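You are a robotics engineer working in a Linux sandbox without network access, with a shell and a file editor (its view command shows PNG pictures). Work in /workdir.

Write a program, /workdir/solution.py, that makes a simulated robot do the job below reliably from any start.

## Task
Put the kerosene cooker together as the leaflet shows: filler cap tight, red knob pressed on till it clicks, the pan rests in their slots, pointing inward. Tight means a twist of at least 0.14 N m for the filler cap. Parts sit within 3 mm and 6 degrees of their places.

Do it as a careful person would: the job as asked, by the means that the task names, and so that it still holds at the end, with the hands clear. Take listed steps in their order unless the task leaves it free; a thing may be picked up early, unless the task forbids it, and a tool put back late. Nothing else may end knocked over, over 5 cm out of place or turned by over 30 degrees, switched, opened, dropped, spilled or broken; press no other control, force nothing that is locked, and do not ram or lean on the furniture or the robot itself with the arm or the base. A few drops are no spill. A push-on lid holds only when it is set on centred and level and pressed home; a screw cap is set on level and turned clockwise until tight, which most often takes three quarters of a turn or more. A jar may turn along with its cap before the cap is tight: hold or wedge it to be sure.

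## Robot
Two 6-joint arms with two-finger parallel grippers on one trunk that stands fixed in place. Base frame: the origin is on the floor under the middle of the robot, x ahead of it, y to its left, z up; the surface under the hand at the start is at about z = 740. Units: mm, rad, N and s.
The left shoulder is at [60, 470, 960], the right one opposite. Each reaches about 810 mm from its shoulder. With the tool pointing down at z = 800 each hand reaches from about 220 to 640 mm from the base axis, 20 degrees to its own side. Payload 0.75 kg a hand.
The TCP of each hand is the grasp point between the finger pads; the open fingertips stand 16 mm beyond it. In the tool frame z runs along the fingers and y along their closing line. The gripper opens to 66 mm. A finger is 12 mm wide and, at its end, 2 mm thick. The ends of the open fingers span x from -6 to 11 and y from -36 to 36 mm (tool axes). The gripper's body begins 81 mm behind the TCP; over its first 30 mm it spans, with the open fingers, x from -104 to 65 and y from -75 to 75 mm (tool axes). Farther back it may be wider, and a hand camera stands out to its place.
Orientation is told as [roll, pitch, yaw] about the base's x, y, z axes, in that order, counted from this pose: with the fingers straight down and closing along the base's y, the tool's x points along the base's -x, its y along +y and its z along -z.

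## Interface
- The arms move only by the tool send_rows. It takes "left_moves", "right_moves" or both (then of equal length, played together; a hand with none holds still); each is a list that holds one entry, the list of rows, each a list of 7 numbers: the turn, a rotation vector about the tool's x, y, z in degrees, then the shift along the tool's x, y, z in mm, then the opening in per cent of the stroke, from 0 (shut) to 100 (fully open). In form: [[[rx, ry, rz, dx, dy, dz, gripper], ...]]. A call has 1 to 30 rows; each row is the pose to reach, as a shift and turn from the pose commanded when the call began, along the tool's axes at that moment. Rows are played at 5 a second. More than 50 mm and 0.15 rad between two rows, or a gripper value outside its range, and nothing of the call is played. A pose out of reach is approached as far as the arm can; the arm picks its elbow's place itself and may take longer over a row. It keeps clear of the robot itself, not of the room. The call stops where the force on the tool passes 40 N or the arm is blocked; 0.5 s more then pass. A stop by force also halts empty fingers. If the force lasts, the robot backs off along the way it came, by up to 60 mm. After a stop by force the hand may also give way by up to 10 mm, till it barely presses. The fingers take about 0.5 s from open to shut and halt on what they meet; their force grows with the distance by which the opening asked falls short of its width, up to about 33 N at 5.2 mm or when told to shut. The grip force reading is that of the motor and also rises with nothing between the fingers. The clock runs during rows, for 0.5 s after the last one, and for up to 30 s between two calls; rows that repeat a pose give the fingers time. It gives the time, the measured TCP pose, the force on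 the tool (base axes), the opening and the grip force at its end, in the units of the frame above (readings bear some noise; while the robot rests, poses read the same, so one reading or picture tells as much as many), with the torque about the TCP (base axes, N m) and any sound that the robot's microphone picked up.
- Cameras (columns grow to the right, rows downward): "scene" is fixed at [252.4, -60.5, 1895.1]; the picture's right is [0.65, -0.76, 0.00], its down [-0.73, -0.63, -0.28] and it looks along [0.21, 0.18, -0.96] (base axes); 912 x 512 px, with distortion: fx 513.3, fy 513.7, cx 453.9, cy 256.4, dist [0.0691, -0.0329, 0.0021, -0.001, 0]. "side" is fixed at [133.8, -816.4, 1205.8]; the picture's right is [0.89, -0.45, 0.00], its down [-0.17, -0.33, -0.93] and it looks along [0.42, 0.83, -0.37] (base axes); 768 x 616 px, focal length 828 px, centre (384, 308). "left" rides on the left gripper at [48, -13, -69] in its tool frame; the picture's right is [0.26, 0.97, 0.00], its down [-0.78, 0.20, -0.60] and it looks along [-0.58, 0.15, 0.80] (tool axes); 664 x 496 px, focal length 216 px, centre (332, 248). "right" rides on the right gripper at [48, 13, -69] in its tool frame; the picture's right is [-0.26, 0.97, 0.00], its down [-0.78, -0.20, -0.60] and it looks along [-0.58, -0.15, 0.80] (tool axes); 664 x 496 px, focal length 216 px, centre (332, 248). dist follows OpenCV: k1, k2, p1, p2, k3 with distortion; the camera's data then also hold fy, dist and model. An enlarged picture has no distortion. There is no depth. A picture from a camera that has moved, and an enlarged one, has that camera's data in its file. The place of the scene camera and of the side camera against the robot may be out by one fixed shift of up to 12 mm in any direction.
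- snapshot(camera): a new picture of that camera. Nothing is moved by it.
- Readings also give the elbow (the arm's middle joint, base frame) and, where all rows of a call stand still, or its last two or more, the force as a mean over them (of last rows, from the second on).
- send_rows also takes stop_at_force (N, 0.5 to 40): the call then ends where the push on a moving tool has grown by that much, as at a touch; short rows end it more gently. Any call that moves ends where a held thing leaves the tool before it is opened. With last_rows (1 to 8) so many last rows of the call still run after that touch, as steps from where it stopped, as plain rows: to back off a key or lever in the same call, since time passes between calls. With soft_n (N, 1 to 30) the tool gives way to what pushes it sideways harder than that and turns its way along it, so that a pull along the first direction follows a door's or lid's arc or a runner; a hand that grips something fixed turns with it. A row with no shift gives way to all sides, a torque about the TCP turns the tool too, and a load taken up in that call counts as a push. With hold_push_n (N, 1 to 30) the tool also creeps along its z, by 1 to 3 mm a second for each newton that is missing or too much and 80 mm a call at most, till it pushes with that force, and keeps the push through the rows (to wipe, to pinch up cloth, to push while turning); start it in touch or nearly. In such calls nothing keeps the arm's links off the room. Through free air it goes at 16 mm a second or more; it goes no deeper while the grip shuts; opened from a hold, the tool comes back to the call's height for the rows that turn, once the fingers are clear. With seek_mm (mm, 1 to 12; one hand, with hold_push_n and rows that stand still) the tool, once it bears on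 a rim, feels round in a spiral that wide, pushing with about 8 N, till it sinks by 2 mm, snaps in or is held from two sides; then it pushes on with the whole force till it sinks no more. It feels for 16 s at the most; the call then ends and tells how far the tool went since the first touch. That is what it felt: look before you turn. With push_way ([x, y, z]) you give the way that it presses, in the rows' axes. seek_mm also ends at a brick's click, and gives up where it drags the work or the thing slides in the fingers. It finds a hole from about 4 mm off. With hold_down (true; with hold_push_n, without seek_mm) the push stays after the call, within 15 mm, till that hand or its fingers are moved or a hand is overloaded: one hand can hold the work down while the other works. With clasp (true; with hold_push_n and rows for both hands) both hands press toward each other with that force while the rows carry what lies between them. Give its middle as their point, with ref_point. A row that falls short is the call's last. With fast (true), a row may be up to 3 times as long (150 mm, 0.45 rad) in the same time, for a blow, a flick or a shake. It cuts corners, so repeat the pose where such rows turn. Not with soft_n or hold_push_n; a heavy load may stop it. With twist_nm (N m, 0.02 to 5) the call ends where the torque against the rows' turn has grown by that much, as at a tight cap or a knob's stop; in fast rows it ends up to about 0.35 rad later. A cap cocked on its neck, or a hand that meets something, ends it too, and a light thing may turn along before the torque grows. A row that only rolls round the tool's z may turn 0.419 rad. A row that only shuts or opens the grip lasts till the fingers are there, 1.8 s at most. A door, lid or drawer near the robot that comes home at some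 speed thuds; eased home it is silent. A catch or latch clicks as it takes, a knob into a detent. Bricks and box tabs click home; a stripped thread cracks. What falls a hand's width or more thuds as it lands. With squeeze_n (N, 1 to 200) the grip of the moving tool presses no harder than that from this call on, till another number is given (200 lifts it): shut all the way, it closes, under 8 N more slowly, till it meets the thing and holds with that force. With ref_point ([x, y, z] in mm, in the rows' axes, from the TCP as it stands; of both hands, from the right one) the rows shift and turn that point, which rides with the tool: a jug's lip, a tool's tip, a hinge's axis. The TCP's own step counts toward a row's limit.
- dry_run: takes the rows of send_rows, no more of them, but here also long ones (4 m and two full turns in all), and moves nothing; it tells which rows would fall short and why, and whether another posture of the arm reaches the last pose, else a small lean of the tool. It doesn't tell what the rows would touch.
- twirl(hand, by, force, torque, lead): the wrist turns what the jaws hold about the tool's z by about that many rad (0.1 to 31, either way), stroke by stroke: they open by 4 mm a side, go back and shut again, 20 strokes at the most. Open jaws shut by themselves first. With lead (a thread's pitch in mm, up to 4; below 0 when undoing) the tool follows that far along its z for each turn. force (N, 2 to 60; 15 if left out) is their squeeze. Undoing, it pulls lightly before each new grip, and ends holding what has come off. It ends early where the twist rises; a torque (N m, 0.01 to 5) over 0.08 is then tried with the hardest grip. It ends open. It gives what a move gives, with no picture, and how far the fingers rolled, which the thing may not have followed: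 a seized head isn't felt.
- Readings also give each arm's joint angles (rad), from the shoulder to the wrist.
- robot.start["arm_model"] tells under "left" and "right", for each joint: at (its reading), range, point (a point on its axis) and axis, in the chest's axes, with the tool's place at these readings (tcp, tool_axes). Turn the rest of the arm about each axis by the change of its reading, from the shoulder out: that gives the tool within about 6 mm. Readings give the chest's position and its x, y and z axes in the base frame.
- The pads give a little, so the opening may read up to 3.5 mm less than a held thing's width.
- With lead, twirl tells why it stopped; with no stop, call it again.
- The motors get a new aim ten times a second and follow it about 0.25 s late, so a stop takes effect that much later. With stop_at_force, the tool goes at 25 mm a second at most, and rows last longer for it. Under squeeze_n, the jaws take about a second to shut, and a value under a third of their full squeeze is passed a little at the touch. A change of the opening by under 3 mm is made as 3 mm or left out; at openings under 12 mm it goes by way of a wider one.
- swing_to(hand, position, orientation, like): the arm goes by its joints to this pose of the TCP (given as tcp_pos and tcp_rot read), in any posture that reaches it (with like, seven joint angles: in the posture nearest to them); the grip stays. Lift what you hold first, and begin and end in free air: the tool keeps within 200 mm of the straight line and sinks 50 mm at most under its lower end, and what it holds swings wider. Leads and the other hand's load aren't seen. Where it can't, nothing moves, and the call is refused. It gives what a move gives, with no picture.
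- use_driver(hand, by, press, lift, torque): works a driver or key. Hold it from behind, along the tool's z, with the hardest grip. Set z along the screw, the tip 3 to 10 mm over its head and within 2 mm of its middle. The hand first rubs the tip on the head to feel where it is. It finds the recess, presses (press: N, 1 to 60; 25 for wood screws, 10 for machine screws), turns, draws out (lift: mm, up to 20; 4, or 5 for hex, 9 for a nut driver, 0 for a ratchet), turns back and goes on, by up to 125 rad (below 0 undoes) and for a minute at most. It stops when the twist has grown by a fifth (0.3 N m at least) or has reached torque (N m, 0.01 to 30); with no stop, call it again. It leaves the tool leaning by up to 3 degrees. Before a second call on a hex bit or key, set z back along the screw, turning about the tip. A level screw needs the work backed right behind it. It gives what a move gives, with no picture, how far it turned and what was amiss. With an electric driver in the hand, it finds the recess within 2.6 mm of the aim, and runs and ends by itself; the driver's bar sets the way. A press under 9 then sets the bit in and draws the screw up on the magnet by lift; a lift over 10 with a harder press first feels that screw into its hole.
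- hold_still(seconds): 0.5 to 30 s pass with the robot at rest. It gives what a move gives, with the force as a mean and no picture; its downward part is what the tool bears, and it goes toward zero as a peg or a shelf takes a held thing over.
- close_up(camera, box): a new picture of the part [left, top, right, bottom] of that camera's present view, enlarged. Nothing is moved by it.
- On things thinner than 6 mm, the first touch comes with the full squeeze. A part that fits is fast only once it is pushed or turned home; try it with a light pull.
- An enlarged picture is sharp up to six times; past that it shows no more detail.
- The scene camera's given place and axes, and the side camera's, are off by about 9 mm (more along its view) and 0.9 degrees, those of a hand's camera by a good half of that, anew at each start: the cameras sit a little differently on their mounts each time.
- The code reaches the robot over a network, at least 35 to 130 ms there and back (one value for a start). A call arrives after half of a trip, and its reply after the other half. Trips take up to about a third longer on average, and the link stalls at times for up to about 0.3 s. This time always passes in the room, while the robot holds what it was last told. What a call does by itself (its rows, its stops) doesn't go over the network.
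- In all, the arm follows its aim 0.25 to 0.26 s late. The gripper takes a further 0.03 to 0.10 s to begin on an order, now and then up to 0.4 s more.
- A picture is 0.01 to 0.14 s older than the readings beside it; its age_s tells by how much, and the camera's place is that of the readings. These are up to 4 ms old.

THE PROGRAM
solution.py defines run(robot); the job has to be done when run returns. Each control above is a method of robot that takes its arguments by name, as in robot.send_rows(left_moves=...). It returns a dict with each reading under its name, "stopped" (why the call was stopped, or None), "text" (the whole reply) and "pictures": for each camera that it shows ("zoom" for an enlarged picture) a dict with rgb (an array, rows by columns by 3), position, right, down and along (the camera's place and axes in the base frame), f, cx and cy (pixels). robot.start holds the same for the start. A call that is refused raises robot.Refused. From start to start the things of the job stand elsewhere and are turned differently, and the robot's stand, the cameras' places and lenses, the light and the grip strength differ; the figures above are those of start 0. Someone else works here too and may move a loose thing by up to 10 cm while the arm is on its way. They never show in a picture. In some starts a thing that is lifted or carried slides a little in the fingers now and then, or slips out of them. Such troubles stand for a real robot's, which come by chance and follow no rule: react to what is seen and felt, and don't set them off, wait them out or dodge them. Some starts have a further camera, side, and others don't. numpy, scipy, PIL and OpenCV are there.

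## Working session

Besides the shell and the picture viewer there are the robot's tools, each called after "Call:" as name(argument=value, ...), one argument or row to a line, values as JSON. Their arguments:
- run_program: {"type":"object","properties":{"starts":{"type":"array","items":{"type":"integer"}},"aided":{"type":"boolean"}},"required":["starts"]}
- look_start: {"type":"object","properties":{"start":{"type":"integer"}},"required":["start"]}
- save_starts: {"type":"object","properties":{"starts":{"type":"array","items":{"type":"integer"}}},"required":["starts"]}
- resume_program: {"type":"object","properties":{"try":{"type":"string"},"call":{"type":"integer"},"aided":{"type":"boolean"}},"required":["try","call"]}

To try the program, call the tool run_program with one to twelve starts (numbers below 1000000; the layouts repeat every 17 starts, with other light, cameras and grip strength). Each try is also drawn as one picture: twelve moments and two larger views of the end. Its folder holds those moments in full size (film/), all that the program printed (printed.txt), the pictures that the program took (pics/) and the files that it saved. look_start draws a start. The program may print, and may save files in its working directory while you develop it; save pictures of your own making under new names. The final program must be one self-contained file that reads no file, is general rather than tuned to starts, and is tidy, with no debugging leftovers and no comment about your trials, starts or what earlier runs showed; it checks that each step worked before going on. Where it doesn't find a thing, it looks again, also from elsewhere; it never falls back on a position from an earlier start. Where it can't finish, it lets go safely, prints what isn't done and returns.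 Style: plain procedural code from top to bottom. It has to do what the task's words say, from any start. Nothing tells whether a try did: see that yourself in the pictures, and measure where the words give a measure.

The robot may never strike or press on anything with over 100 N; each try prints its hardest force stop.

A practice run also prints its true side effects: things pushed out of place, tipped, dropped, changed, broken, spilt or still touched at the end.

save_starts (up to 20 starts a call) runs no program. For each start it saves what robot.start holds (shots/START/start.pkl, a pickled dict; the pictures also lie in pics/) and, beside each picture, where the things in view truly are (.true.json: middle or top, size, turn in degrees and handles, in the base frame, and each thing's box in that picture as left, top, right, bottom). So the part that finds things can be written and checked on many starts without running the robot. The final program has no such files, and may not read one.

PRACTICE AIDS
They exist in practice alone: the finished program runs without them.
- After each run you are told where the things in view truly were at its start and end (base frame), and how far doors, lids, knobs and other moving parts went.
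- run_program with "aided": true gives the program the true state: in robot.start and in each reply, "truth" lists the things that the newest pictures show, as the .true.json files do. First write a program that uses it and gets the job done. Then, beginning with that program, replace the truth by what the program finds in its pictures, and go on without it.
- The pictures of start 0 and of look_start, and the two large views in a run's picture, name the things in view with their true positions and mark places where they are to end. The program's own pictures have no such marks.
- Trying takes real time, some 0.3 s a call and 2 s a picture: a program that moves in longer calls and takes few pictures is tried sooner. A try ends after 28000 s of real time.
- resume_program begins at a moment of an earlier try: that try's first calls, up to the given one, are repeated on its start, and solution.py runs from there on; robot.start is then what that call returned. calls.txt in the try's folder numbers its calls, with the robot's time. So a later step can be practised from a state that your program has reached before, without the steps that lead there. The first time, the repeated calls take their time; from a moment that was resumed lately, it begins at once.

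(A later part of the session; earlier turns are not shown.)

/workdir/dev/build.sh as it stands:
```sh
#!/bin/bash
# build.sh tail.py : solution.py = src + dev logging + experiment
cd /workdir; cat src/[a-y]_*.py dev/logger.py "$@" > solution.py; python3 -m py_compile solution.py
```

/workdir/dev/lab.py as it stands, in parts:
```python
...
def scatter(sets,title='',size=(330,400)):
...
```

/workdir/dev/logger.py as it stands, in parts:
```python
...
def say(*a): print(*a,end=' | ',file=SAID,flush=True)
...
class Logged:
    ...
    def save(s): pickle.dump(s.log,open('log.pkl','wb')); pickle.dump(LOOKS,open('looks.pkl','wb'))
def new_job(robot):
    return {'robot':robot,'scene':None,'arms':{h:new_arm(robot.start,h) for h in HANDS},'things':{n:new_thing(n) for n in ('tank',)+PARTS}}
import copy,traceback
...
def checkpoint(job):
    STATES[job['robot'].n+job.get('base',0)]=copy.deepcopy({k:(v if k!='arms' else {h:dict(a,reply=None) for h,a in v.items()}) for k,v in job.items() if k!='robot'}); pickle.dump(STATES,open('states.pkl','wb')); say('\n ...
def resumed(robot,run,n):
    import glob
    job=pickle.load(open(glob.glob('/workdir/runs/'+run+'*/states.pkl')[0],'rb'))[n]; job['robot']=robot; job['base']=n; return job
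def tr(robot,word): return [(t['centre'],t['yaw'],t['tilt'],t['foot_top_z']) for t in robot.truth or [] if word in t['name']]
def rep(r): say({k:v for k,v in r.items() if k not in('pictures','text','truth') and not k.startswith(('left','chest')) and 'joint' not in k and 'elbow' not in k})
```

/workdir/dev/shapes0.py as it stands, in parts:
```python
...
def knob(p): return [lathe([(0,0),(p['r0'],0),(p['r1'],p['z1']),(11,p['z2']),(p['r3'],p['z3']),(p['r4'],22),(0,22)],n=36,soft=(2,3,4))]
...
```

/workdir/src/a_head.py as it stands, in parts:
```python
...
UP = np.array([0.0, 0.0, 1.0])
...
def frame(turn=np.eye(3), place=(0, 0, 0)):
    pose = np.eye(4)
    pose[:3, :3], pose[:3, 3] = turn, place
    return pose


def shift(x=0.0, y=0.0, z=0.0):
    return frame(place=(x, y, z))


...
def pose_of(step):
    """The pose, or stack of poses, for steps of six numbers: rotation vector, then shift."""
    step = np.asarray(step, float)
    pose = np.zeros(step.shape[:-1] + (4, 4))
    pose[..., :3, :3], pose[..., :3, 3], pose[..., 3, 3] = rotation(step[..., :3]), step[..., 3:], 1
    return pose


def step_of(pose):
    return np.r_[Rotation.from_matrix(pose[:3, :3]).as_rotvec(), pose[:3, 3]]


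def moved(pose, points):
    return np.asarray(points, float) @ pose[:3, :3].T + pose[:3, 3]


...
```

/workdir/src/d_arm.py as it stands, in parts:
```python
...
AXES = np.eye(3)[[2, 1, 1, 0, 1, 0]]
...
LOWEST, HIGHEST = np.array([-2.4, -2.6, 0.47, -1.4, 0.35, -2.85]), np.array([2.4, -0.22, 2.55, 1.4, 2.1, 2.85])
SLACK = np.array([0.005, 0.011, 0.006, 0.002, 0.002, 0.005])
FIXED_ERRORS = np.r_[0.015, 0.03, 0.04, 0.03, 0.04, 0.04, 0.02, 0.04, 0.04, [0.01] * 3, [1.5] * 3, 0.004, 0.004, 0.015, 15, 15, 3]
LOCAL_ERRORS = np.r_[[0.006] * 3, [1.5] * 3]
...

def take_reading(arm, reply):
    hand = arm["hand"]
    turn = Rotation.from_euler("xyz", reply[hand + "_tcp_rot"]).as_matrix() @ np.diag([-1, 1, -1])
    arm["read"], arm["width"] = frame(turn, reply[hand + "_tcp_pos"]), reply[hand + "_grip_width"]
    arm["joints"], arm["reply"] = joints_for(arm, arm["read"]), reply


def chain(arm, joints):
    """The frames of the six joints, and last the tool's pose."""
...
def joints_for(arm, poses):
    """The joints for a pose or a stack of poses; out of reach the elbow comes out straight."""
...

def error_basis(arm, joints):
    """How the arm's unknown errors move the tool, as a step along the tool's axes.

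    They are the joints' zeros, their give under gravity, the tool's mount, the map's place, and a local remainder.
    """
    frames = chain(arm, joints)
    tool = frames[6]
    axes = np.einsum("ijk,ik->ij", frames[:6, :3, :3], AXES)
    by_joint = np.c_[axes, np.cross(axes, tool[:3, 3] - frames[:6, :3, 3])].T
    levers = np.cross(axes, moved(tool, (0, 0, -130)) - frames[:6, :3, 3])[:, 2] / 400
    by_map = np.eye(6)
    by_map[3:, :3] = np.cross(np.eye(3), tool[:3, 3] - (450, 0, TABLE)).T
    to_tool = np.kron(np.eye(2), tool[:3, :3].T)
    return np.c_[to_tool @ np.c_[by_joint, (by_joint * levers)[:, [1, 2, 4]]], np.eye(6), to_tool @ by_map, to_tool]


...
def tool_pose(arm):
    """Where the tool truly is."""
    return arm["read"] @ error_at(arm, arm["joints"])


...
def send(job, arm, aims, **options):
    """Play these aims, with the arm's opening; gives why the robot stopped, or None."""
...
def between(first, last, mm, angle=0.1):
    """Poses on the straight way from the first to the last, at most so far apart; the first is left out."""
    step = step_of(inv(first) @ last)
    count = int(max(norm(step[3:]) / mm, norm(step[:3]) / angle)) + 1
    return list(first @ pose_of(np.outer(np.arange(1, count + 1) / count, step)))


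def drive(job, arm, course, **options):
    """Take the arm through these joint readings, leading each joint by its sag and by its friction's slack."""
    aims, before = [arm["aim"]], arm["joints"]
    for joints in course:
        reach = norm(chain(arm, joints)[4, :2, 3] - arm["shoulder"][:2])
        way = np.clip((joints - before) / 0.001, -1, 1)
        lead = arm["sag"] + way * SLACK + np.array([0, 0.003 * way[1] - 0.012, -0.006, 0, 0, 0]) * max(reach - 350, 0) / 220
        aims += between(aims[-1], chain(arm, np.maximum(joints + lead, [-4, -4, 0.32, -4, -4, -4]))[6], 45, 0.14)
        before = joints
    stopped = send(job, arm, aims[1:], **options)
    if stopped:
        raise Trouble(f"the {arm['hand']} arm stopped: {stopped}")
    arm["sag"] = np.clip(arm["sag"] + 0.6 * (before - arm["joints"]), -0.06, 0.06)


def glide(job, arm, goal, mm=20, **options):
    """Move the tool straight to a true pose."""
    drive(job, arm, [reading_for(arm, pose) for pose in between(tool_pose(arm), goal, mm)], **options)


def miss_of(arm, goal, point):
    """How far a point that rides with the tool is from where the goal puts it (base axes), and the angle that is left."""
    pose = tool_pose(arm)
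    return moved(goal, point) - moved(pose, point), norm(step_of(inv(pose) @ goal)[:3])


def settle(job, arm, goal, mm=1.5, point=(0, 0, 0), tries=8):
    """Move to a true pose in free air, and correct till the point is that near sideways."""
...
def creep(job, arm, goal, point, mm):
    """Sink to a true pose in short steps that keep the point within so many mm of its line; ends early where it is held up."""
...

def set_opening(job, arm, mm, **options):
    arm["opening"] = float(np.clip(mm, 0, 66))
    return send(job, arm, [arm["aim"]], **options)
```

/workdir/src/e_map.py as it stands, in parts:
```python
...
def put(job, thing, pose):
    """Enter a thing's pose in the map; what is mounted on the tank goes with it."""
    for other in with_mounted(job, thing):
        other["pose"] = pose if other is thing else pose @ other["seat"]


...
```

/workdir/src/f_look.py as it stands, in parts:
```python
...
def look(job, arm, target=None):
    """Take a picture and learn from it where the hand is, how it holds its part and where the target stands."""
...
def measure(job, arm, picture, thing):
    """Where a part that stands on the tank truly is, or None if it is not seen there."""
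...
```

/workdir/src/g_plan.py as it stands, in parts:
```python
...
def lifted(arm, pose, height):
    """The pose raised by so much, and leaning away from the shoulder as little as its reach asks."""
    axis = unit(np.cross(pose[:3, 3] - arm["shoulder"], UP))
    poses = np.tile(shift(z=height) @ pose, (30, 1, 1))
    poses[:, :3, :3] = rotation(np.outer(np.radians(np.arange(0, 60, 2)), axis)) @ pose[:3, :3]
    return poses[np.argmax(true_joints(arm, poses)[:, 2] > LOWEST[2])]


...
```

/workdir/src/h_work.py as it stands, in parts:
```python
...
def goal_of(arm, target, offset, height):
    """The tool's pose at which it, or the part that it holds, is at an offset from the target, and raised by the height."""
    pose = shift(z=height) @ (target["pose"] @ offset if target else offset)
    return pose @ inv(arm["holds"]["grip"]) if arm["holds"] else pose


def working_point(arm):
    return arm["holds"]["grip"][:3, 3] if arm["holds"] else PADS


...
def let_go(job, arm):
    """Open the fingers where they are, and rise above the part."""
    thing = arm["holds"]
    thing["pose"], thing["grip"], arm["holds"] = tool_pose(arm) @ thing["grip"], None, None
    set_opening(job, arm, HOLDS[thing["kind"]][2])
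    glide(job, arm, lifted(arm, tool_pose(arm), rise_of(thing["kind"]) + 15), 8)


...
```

```bash
cd /workdir
python3 - <<'EOF'
import pickle
for r in ('009_start10','010_start10'):
    log=pickle.load(open('/workdir/runs/'+r+'/log.pkl','rb'))
    print(r,[(round(e['reply'].get('right_finger_force',0)),round(e['reply'].get('right_grip_width',0))) for e in log if 'right_finger_force' in e['reply']][-40:])
EOF
python3 - <<'EOF'
s=open('/workdir/src/d_arm.py').read()
s=s.replace("SLACK = np.array([0.005, 0.011, 0.006, 0.002, 0.002, 0.005])","SLACK = np.array([0.006, 0.011, 0.005, 0, 0, 0.005])")
s=s.replace("""    aims, before = [arm["aim"]], arm["joints"]
""","""    aims, before, far = [arm["aim"]], arm["joints"], norm(course[-1] - arm["joints"]) > 0.2
""")
s=s.replace("""        way = np.clip((joints - before) / 0.001, -1, 1)
        lead = arm["sag"] + way * SLACK + np.array([0, 0.003 * way[1] - 0.012, -0.006, 0, 0, 0]) * max(reach - 350, 0) / 220
""","""        lead = arm["sag"] + np.clip((joints - before) / 0.002, -1, 1) * SLACK
        lead += np.array([0, -0.012, -0.006, 0, 0, 0]) * max(reach - 350, 0) / 220
""")
s=s.replace("""arm["sag"] + 0.6 * (before - arm["joints"])""","""arm["sag"] + (0.8 if far else 0.35) * (before - arm["joints"])""")
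s=s.replace("""        take_reading(arm, reply)
        stopped""","""        take_reading(arm, reply)
        job["heard"] += str(reply.get("heard"))
        stopped""")
open('/workdir/src/d_arm.py','w').write(s)
s=open('/workdir/dev/logger.py').read()
s=s.replace("'scene':None,","'scene':None,'heard':'',").replace("job['base']=n;","job['base']=n; job.setdefault('heard','');")
open('/workdir/dev/logger.py','w').write(s)
EOF
cd /workdir; cat > dev/x7.py <<'EOF'
def press_knob(job, arm, knob):
    tank=job['things']['tank']
    turn = frame(tool_pose(arm)[:3, :3])
    set_opening(job, arm, 0)
    tip=(2.5,0,16)
    top = lambda h: shift(*moved(knob["pose"], (0, 0, 22 + h))) @ turn @ inv(shift(*tip))
    settle(job,arm,top(12),1.5,tip); look(job,arm,tank); say('\nCREEP')
    creep(job, arm, top(0), tip, 1.2)
    for force in (12,18,24,30):
        send(job, arm, [arm["aim"]] * 12, hold_push_n=force, push_way=(-arm["aim"][2, :3]).tolist())
        look(job,arm,tank); say('\nPUSH',force,miss_of(arm,top(0),tip),tr(job['robot'],'knob')); rep(arm['reply'])
def run(robot):
    robot=Logged(robot); job=resumed(robot,'017',145)
    try:
        arm=job['arms']['right']; tank=job['things']['tank']; seat=job['seat']; th=job['things']['knob']
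        for k in range(3):
            glide(job,arm,goal_of(arm,tank,seat,50)); glide(job,arm,goal_of(arm,tank,seat,34)); say('\nCREEP')
            creep(job,arm,goal_of(arm,tank,seat,17),working_point(arm),1.2)
        look(job,arm,tank); say('\nCREEP')
        creep(job,arm,goal_of(arm,tank,seat,3),working_point(arm),1.2)
        let_go(job,arm); th['seat']=seat@shift(z=2); put(job,tank,tank['pose'])
        press_knob(job,arm,th)
        glide(job,arm,lifted(arm,tool_pose(arm),40)); arm['opening']=66; th['seat']=seat@shift(z=1); put(job,tank,tank['pose'])
        p=look(job,arm,tank); m=measure(job,arm,p,th); say('\nseated',step_of(inv(tank['pose']@seat)@m)*(57,57,57,1,1,1),tr(robot,'knob')); checkpoint(job)
    except Exception: traceback.print_exc()
    robot.save()
EOF
dev/build.sh dev/x7.py
```

```text
009_start10 [(0, 66), (0, 66), (0, 66), (16, 0), (16, 0), (16, 0), (16, 0), (16, 0), (0, 66), (0, 66), (0, 66), (16, 0), (16, 0), (17, 0), (16, 0), (16, 0), (17, 0), (16, 0), (17, 0), (16, 0)]
010_start10 [(0, 66), (0, 66), (0, 66), (0, 66), (0, 66), (0, 66), (21, 19), (22, 19), (22, 22), (16, 0), (16, 0), (0, 66), (0, 66), (0, 66)]
```

Call:
resume_program(
  try="017_start15",
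  call=145,
  aided=true,
)

```text
start 15: the program ran to its end; ended at 336 s after 76 calls; force stops 0; side effects: none; picture: runs/020_start15/film.png
truly, at the start (base frame, mm): kerosene cooker tank middle [423.0, -32.0, 829.0], turned -88.0 degrees; narrow flame sleeve middle [410.0, -480.0, 777.0], turned -166.0 degrees; flame spreader middle [281.0, -307.0, 752.0], turned -54.0 degrees; wide flame sleeve middle [599.0, -83.0, 775.0], turned -5.0 degrees; heat drum middle [497.0, -309.0, 780.0], turned -62.0 degrees; cooker top ring middle [541.0, 239.0, 749.0], turned -105.0 degrees; pan rest middle [379.0, 190.0, 757.0], turned -148.0 degrees; pan rest middle [261.0, 96.0, 757.0], turned 114.0 degrees; pan rest middle [311.0, 346.0, 757.0], turned 15.0 degrees; filler cap middle [366.0, -289.0, 749.0], turned -179.0 degrees; wick lever knob middle [577.0, -159.0, 751.0], turned -5.0 degrees
truly, at the end (base frame, mm): kerosene cooker tank middle [425.0, -30.0, 829.0], turned -89.0 degrees; narrow flame sleeve middle [410.0, -480.0, 777.0], turned -166.0 degrees; flame spreader middle [281.0, -307.0, 752.0], turned -54.0 degrees; wide flame sleeve middle [599.0, -83.0, 775.0], turned -5.0 degrees; heat drum middle [497.0, -309.0, 780.0], turned -62.0 degrees; cooker top ring middle [541.0, 239.0, 749.0], turned -105.0 degrees; pan rest middle [379.0, 190.0, 757.0], turned -148.0 degrees; pan rest middle [261.0, 96.0, 757.0], turned 114.0 degrees; pan rest middle [311.0, 346.0, 757.0], turned 15.0 degrees; filler cap middle [336.0, -18.0, 821.0], turned -113.0 degrees; wick lever knob middle [428.0, -151.0, 813.0], turned 31.0 degrees
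```

```bash
cd /workdir && grep -E "^CREEP|SEEN|SOUND|STOP|PUSH|CHECK|seated" runs/020_start15/said.txt | sed -e 's/| look.*//' | cut -c1-700
```

```text
CREEP | c [ -0.4   0.6 -20.1] 2.8 | c [  0.1   1.  -17.7] 2.1 | c [ -0.3   0.7 -15.5] 3.1 | c [  0.9   1.4 -12.7] 0.7 | c [ -0.3  -0.8 -11.4] 2.3 | c [  0.1  -0.7 -10.2] 3.0 | c [-1.1 -0.  -9.2] 1.6 | c [-1.8 -0.  -8.5] 3.9 | c [-0.5 -0.2 -7.9] 1.4 | c [ 0.2 -0.2 -5.4] 2.5 | c [ 1.1  0.4 -1.8] 2.5 | c [ 0.5 -0.  -1.2] 1.7 | c [ 0.2  0.2 -0.9] 3.1 | c [-0.2 -0.9  0.4] 2.6 | 
CREEP | c [ -0.5   0.1 -17.5] 4.2 | c [  0.3   0.2 -15.2] 2.8 | c [  0.2  -0.2 -13.6] 4.3 | c [  0.9   0.2 -10.3] 1.1 | c [-0.5 -0.3 -8.6] 2.8 | c [-0.   0.3 -7.3] 3.5 | c [-0.3  0.1 -4.6] 1.4 | c [-0.6  0.2 -2.8] 2.6 | c [-1.1  0.3 -1. ] 3.0 | c [-0.  -0.5  0.1] 3.1 | 
CREEP | c [ -1.1  -1.1 -20.3] 3.5 | c [ -0.2   0.3 -19.3] -2.0 | c [ -0.5  -0.3 -18.6] 2.9 | c [ -0.1   0.2 -15.8] 3.0 | c [ -0.2   0.5 -13.5] 4.6 | c [ -0.5   0.1 -11.3] 3.6 | c [-0.  -0.9 -9.4] 3.5 | c [-0.5 -0.6 -7.9] 3.2 | c [ 0.9  0.4 -4.3] 1.2 | c [ 0.3 -0.  -2.4] 3.6 | c [0.9 0.7 1. ] 1.1 | 
CREEP | c [  0.6   0.4 -12.9] 1.1 | c [ -0.6  -0.3 -11.6] 2.6 | c [ 1.2  0.2 -8.6] 1.0 | c [ 0.3 -0.3 -6.4] 2.6 | c [-0.2 -0.  -4.8] 3.2 | c [-0.  -0.8 -3.6] 3.2 | c [ 0.2 -0.2 -2.3] 1.4 | c [-0.6 -0.3 -1.1] 3.1 | c [-0.3  0.  -0.1] 2.9 | 
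CREEP | c [  0.4   1.9 -12.9] 2.9 | c [ -0.3   0.4 -12.2] 2.8 | c [-0.3  1.3 -9.3] 1.4 | c [-1.5  0.1 -9.7] 3.1 | c [-1.1  0.4 -9.5] 0.6 | c [-0.8  0.3 -7.8] 2.3 | c [ 0.7  0.2 -4.3] 2.0 | c [ 0.8 -0.3 -3.1] 4.3 | c [-0.4 -0.8 -3.1] 5.7 | c [-0.5 -0.9 -2.9] 9.0 | c [-0.5 -1.  -2.8] 9.9 | c [-0.7 -1.  -2.8] 9.3 | c [-0.8 -1.1 -2.8] 10.8 | c [-0.2 -1.  -2.8] 5.7 | 
PUSH 12 (array([-1.1, -2.5, -1.7]), np.float64(0.013240851350236045)) [([428.0, -150.0, 814.0], 32.0, 4, [802.0, 826.0])] | {'stopped': None, 't': 324.0, 'right_tcp_pos': [432.2, -156.3, 841.7], 'right_tcp_rot': [0.039, -0.258, 1.065], 'right_wrist_force': [-6.4, -5.4, 14.4], 'right_mean force': [-4.94, -3.53, 13.47], 'right_wrist_torque': [-0.2, 0.11, -0.02], 'right_grip_width': 0.0, 'right_finger_force': 25.5} | 
PUSH 18 (array([-2.8, -4. , -1.1]), np.float64(0.02590368533697196)) [([428.0, -150.0, 814.0], 32.0, 6, [801.0, 826.0])] | {'stopped': None, 't': 327.5, 'right_tcp_pos': [434.0, -155.1, 841.4], 'right_tcp_rot': [0.037, -0.269, 1.065], 'right_wrist_force': [-6.0, -5.0, 20.2], 'right_mean force': [-6.58, -5.14, 18.84], 'right_wrist_torque': [-0.28, 0.15, -0.01], 'right_grip_width': 0.0, 'right_finger_force': 25.3} | 
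PUSH 24 (array([-5.2, -7.2, -0.9]), np.float64(0.04082356921052554)) [([429.0, -150.0, 814.0], 32.0, 6, [801.0, 826.0])] | {'stopped': None, 't': 330.9, 'right_tcp_pos': [436.4, -153.1, 840.8], 'right_tcp_rot': [0.031, -0.283, 1.063], 'right_wrist_force': [-9.2, -7.3, 28.2], 'right_mean force': [-8.7, -6.76, 25.7], 'right_wrist_torque': [-0.34, 0.21, -0.04], 'right_grip_width': 0.0, 'right_finger_force': 24.7} | SOUND 73 heard snap | 
PUSH 30 (array([-12.5, -14.4,   8.5]), np.float64(0.07523413860013138)) [([428.0, -150.0, 813.0], 31.0, 2, [802.0, 825.0])] | {'stopped': None, 't': 334.3, 'right_tcp_pos': [443.0, -146.5, 830.9], 'right_tcp_rot': [0.017, -0.314, 1.063], 'right_wrist_force': [-4.0, -1.4, 22.7], 'right_mean force': [-9.12, -6.64, 28.62], 'right_wrist_torque': [-0.19, 0.06, 0.01], 'right_grip_width': 0.0, 'right_finger_force': 25.1, 'heard': 'snap'} | 
seated [ 1.3 -0.2 -0.  -0.4  0.6  0.3] [([428.0, -151.0, 813.0], 31.0, 0, [802.0, 824.0])] | 
CHECKPOINT 221 | 
```

```bash
cd /workdir && cat > tmp/lag3.py <<'EOF'
exec(open('/workdir/dev/lab.py').read())
D=[]
for run in ('018','019','020'):
    job=pickle.load(open('runs/017_start15/states.pkl','rb'))[145]; arm=job['arms']['right']
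    for e in pickle.load(open(f'runs/{run}_start15/log.pkl','rb')):
        if e['name']!='send_rows': continue
        if 'hold_push_n' in e['args']: break
        r=np.array(e['args']['right_moves'][0])[-1]
        arm['aim']=arm['aim']@pose_of(np.r_[np.radians(r[:3]),r[3:6]]); take_reading(arm,e['reply']); c=joints_for(arm,arm['aim'])
        fr=chain(arm,arm['joints']); axes=np.einsum("ijk,ik->ij", fr[:6,:3,:3], AXES)
        tau=np.cross(axes,fr[6,:3,3]-fr[:6,:3,3])@e['reply']['right_wrist_force']/1000+axes@e['reply']['right_wrist_torque']
        D.append(np.r_[c-arm['joints'],-tau])
D=np.array(D); A=[]
for j in range(6):
    p=np.polyfit(D[:,j],D[:,6+j],1); q=np.polyfit(D[:,6+j],D[:,j],1); print(j,'K %.1f..%.1f'%(p[0],1/q[0]),'zero at %.1f mrad'%(q[1]*1000))
    A.append(scatter([(D[:,j]*1000,D[:,6+j],(0,0,0))],'tau vs lead %d'%j))
cv2.imwrite('tmp/m.png',np.hstack(A))
EOF
python3 tmp/lag3.py
```

```text
0 K 46.6..218.6 zero at 2.8 mrad
1 K 121.7..239.6 zero at -3.2 mrad
2 K 204.5..321.6 zero at 10.6 mrad
3 K -5.5..-295.1 zero at -16.6 mrad
4 K 5.7..8172.9 zero at -11.8 mrad
5 K 6.6..21.1 zero at 24.2 mrad
```

View /workdir/tmp/m.png

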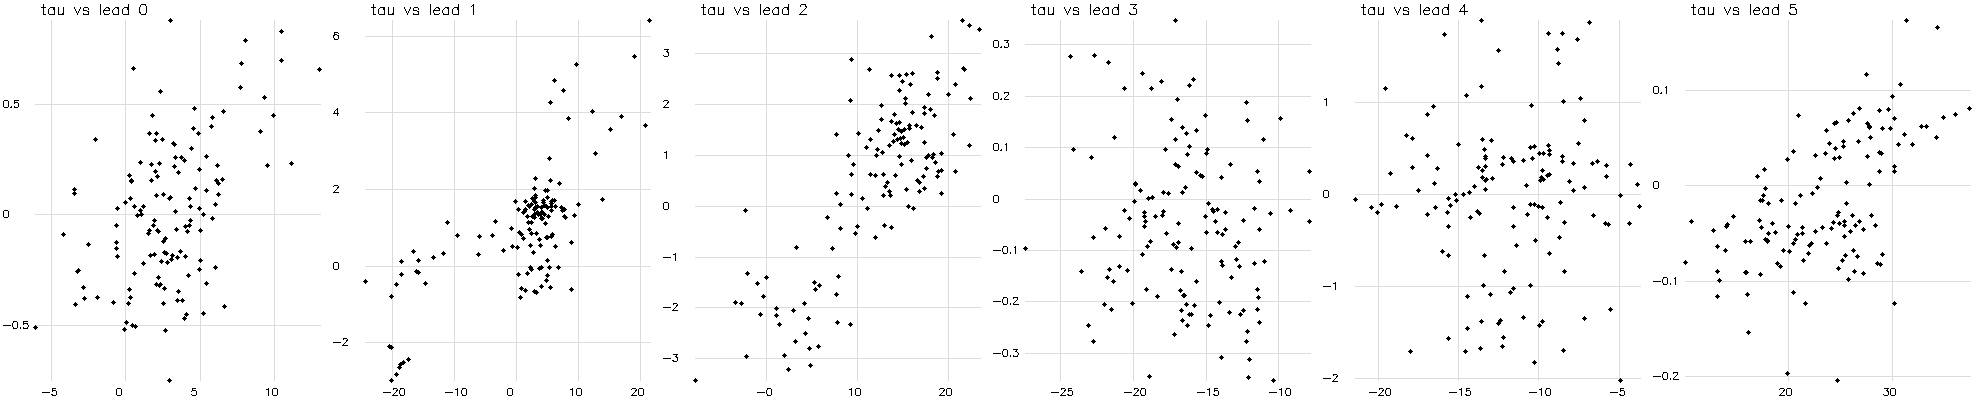

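```bash
cd /workdir && python3 - <<'EOF'
s=open('/workdir/src/d_arm.py').read()
s=s.replace("""FIXED_ERRORS = ""","""STIFFNESS = np.array([60, 120, 100, 40, 40, 10]) * 1000.0
FIXED_ERRORS = """,1)
s=s.replace("""def error_basis(arm, joints):""",'''def joint_steps(frames, place):
    """How each joint turns the tool and moves this place on it, along the base's axes."""
    axes = np.einsum("ijk,ik->ij", frames[:6, :3, :3], AXES)
    return np.c_[axes, np.cross(axes, place - frames[:6, :3, 3])].T


def error_basis(arm, joints):''')
s=s.replace("""    axes = np.einsum("ijk,ik->ij", frames[:6, :3, :3], AXES)
    by_joint = np.c_[axes, np.cross(axes, tool[:3, 3] - frames[:6, :3, 3])].T
    levers = np.cross(axes, moved(tool, (0, 0, -130)) - frames[:6, :3, 3])[:, 2] / 400
""","""    by_joint, levers = joint_steps(frames, tool[:3, 3]), joint_steps(frames, moved(tool, (0, 0, -130)))[5] / 400
""")
s=s.replace("""def set_opening(""",'''def press(job, arm, point, force):
    """Bend the joints one step further toward a push of this force, straight down at a point that rides with the tool."""
    frames = chain(arm, arm["joints"])
    lacking = arm["reply"][arm["hand"] + "_wrist_force"] - force * UP
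    joints = joints_for(arm, arm["aim"]) + 0.8 * lacking @ joint_steps(frames, moved(frames[6], point))[3:] / STIFFNESS
    send(job, arm, between(arm["aim"], chain(arm, joints)[6], 3))


def set_opening(''')
open('/workdir/src/d_arm.py','w').write(s)
s=open('/workdir/dev/x7.py').read()
s=s.replace('''    for force in (12,18,24,30):
        send(job, arm, [arm["aim"]] * 12, hold_push_n=force, push_way=(-arm["aim"][2, :3]).tolist())
''','''    for force in range(8,31,2):
        if 'snap' in job['heard']: break
        press(job,arm,tip,force)
''').replace("for k in range(3):","for k in range(0):")
open('/workdir/dev/x7.py','w').write(s)
EOF
dev/build.sh dev/x7.py
```

```text
(no output)
```

Call:
resume_program(
  try="017_start15",
  call=145,
  aided=true,
)

```text
start 15: the program ran to its end; ended at 268 s after 1 calls; force stops 0; side effects: stove knob is still touched; picture: runs/021_start15/film.png
truly, at the start (base frame, mm): kerosene cooker tank middle [423.0, -32.0, 829.0], turned -88.0 degrees; narrow flame sleeve middle [410.0, -480.0, 777.0], turned -166.0 degrees; flame spreader middle [281.0, -307.0, 752.0], turned -54.0 degrees; wide flame sleeve middle [599.0, -83.0, 775.0], turned -5.0 degrees; heat drum middle [497.0, -309.0, 780.0], turned -62.0 degrees; cooker top ring middle [541.0, 239.0, 749.0], turned -105.0 degrees; pan rest middle [379.0, 190.0, 757.0], turned -148.0 degrees; pan rest middle [261.0, 96.0, 757.0], turned 114.0 degrees; pan rest middle [311.0, 346.0, 757.0], turned 15.0 degrees; filler cap middle [366.0, -289.0, 749.0], turned -179.0 degrees; wick lever knob middle [577.0, -159.0, 751.0], turned -5.0 degrees
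truly, at the end (base frame, mm): kerosene cooker tank middle [424.0, -30.0, 829.0], turned -88.0 degrees; narrow flame sleeve middle [410.0, -480.0, 777.0], turned -166.0 degrees; flame spreader middle [281.0, -307.0, 752.0], turned -54.0 degrees; wide flame sleeve middle [599.0, -83.0, 775.0], turned -5.0 degrees; heat drum middle [497.0, -309.0, 780.0], turned -62.0 degrees; cooker top ring middle [541.0, 239.0, 749.0], turned -105.0 degrees; pan rest middle [379.0, 190.0, 757.0], turned -148.0 degrees; pan rest middle [261.0, 96.0, 757.0], turned 114.0 degrees; pan rest middle [311.0, 346.0, 757.0], turned 15.0 degrees; filler cap middle [335.0, -19.0, 821.0], turned -113.0 degrees; wick lever knob middle [428.0, -150.0, 831.0], turned 32.0 degrees
Traceback (most recent call last):
  File "solution.py", line 1210, in run
    creep(job,arm,goal_of(arm,tank,seat,3),working_point(arm),1.2)
    ~~~~~^^^^^^^^^^^^^^^^^^^^^^^^^^^^^^^^^^^^^^^^^^^^^^^^^^^^^^^^^
  File "solution.py", line 613, in creep
    say("c", miss, arm["reply"][arm["hand"] + "_wrist_force"][2])  # DEBUG
                   ~~~~~~~~~~~~^^^^^^^^^^^^^^^^^^^^^^^^^^^^^^
TypeError: 'NoneType' object is not subscriptable
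```

```bash
cd /workdir && grep -E "^CREEP|SEEN|SOUND|STOP|PUSH|CHECK|seated" runs/021_start15/said.txt | sed -e 's/| look.*//' -e "s/'stopped.*wrist_force/F/" -e "s/, np.float64([0-9.]*)//" | cut -c1-600
```

```text
CREEP | 
```

```bash
cd /workdir && sed -i "s/job.setdefault('heard','');/job.setdefault('heard',''); [take_reading(a,robot.start) for a in job['arms'].values() if a['hand']+'_tcp_pos' in robot.start];/" dev/logger.py && dev/build.sh dev/x7.py
```

```text
(no output)
```

Call:
resume_program(
  try="017_start15",
  call=145,
  aided=true,
)

```text
start 15: the program ran to its end; ended at 299 s after 37 calls; force stops 0; side effects: none; picture: runs/022_start15/film.png
truly, at the start (base frame, mm): kerosene cooker tank middle [423.0, -32.0, 829.0], turned -88.0 degrees; narrow flame sleeve middle [410.0, -480.0, 777.0], turned -166.0 degrees; flame spreader middle [281.0, -307.0, 752.0], turned -54.0 degrees; wide flame sleeve middle [599.0, -83.0, 775.0], turned -5.0 degrees; heat drum middle [497.0, -309.0, 780.0], turned -62.0 degrees; cooker top ring middle [541.0, 239.0, 749.0], turned -105.0 degrees; pan rest middle [379.0, 190.0, 757.0], turned -148.0 degrees; pan rest middle [261.0, 96.0, 757.0], turned 114.0 degrees; pan rest middle [311.0, 346.0, 757.0], turned 15.0 degrees; filler cap middle [366.0, -289.0, 749.0], turned -179.0 degrees; wick lever knob middle [577.0, -159.0, 751.0], turned -5.0 degrees
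truly, at the end (base frame, mm): kerosene cooker tank middle [424.0, -30.0, 829.0], turned -88.0 degrees; narrow flame sleeve middle [410.0, -480.0, 777.0], turned -166.0 degrees; flame spreader middle [281.0, -307.0, 752.0], turned -54.0 degrees; wide flame sleeve middle [599.0, -83.0, 775.0], turned -5.0 degrees; heat drum middle [497.0, -309.0, 780.0], turned -62.0 degrees; cooker top ring middle [541.0, 239.0, 749.0], turned -105.0 degrees; pan rest middle [379.0, 190.0, 757.0], turned -148.0 degrees; pan rest middle [261.0, 96.0, 757.0], turned 114.0 degrees; pan rest middle [311.0, 346.0, 757.0], turned 15.0 degrees; filler cap middle [335.0, -19.0, 821.0], turned -113.0 degrees; wick lever knob middle [428.0, -151.0, 813.0], turned 32.0 degrees
```

```bash
cd /workdir && grep -E "^CREEP|SEEN|SOUND|STOP|PUSH|CHECK|seated" runs/022_start15/said.txt | sed -e 's/| look.*//' -e "s/'stopped.*wrist_force/F/" -e "s/, np.float64([0-9.]*)//" | cut -c1-600
```

```text
CREEP | c [ -0.4  -0.5 -15.3] 1.7 | c [  0.6   1.  -12.8] -1.2 | c [ -0.3   0.8 -11.5] 2.5 | c [ 0.6 -0.2 -9.6] 1.4 | c [ 0.2 -0.2 -8.3] 2.5 | c [ 0.7 -0.4 -6.4] 2.2 | c [ 0.6  0.  -5.2] 1.5 | c [ 0.1  0.  -3.4] 3.5 | c [-0.2 -0.  -1.9] 4.1 | c [0.1 0.3 0.2] 3.4 | 
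CREEP | c [  0.7   0.9 -14.4] 2.4 | c [  0.1   0.4 -13. ] 3.0 | c [ -0.1   0.4 -11.6] 3.0 | c [ 0.1  0.4 -9.3] 2.4 | c [-0.8 -0.1 -7.5] 2.8 | c [-0.8  0.3 -6.9] 2.7 | c [-0.5  0.5 -4.2] 3.1 | c [-1.2  0.4 -3. ] 5.0 | c [-1.6 -0.8 -3.2] 3.2 | c [-1.4 -0.8 -3. ] 1.9 | c [-1.  -0.7 -2.9] 2.7 | c [-1.1 -0.7 -2.9] 3.0 | c [-1.2 -0.7 -2.8] 4.4 | c [-0.3 -0.5 -3. ] 2.9 | 
PUSH 8 (array([ 0.1, -1.2, -1.7])) [([427.0, -151.0, 814.0], 32.0, 3, [803.0, 826.0])] | {F': [3.7, 2.9, 10.6], 'right_wrist_torque': [-0.05, -0.12, -0.08], 'right_grip_width': 0.0, 'right_finger_force': 25.0} | 
PUSH 10 (array([-1.5, -1.5, -1.8])) [([428.0, -150.0, 814.0], 32.0, 1, [803.0, 825.0])] | {F': [-1.1, -3.8, 8.0], 'right_wrist_torque': [-0.09, 0.2, 0.08], 'right_grip_width': 0.0, 'right_finger_force': 24.8} | SOUND 34 heard snap | 
PUSH 12 (array([-1. , -0.1, -0.3])) [([428.0, -151.0, 813.0], 32.0, 2, [802.0, 825.0])] | {F': [4.2, 4.3, 14.2], 'right_wrist_torque': [-0.04, -0.16, 0.0], 'right_grip_width': 0.0, 'right_finger_force': 24.8, 'heard': 'snap'} | 
seated [ 0.5 -1.   0.  -0.2  0.4 -0.3] [([428.0, -151.0, 813.0], 32.0, 0, [802.0, 824.0])] | 
CHECKPOINT 182 | 
```

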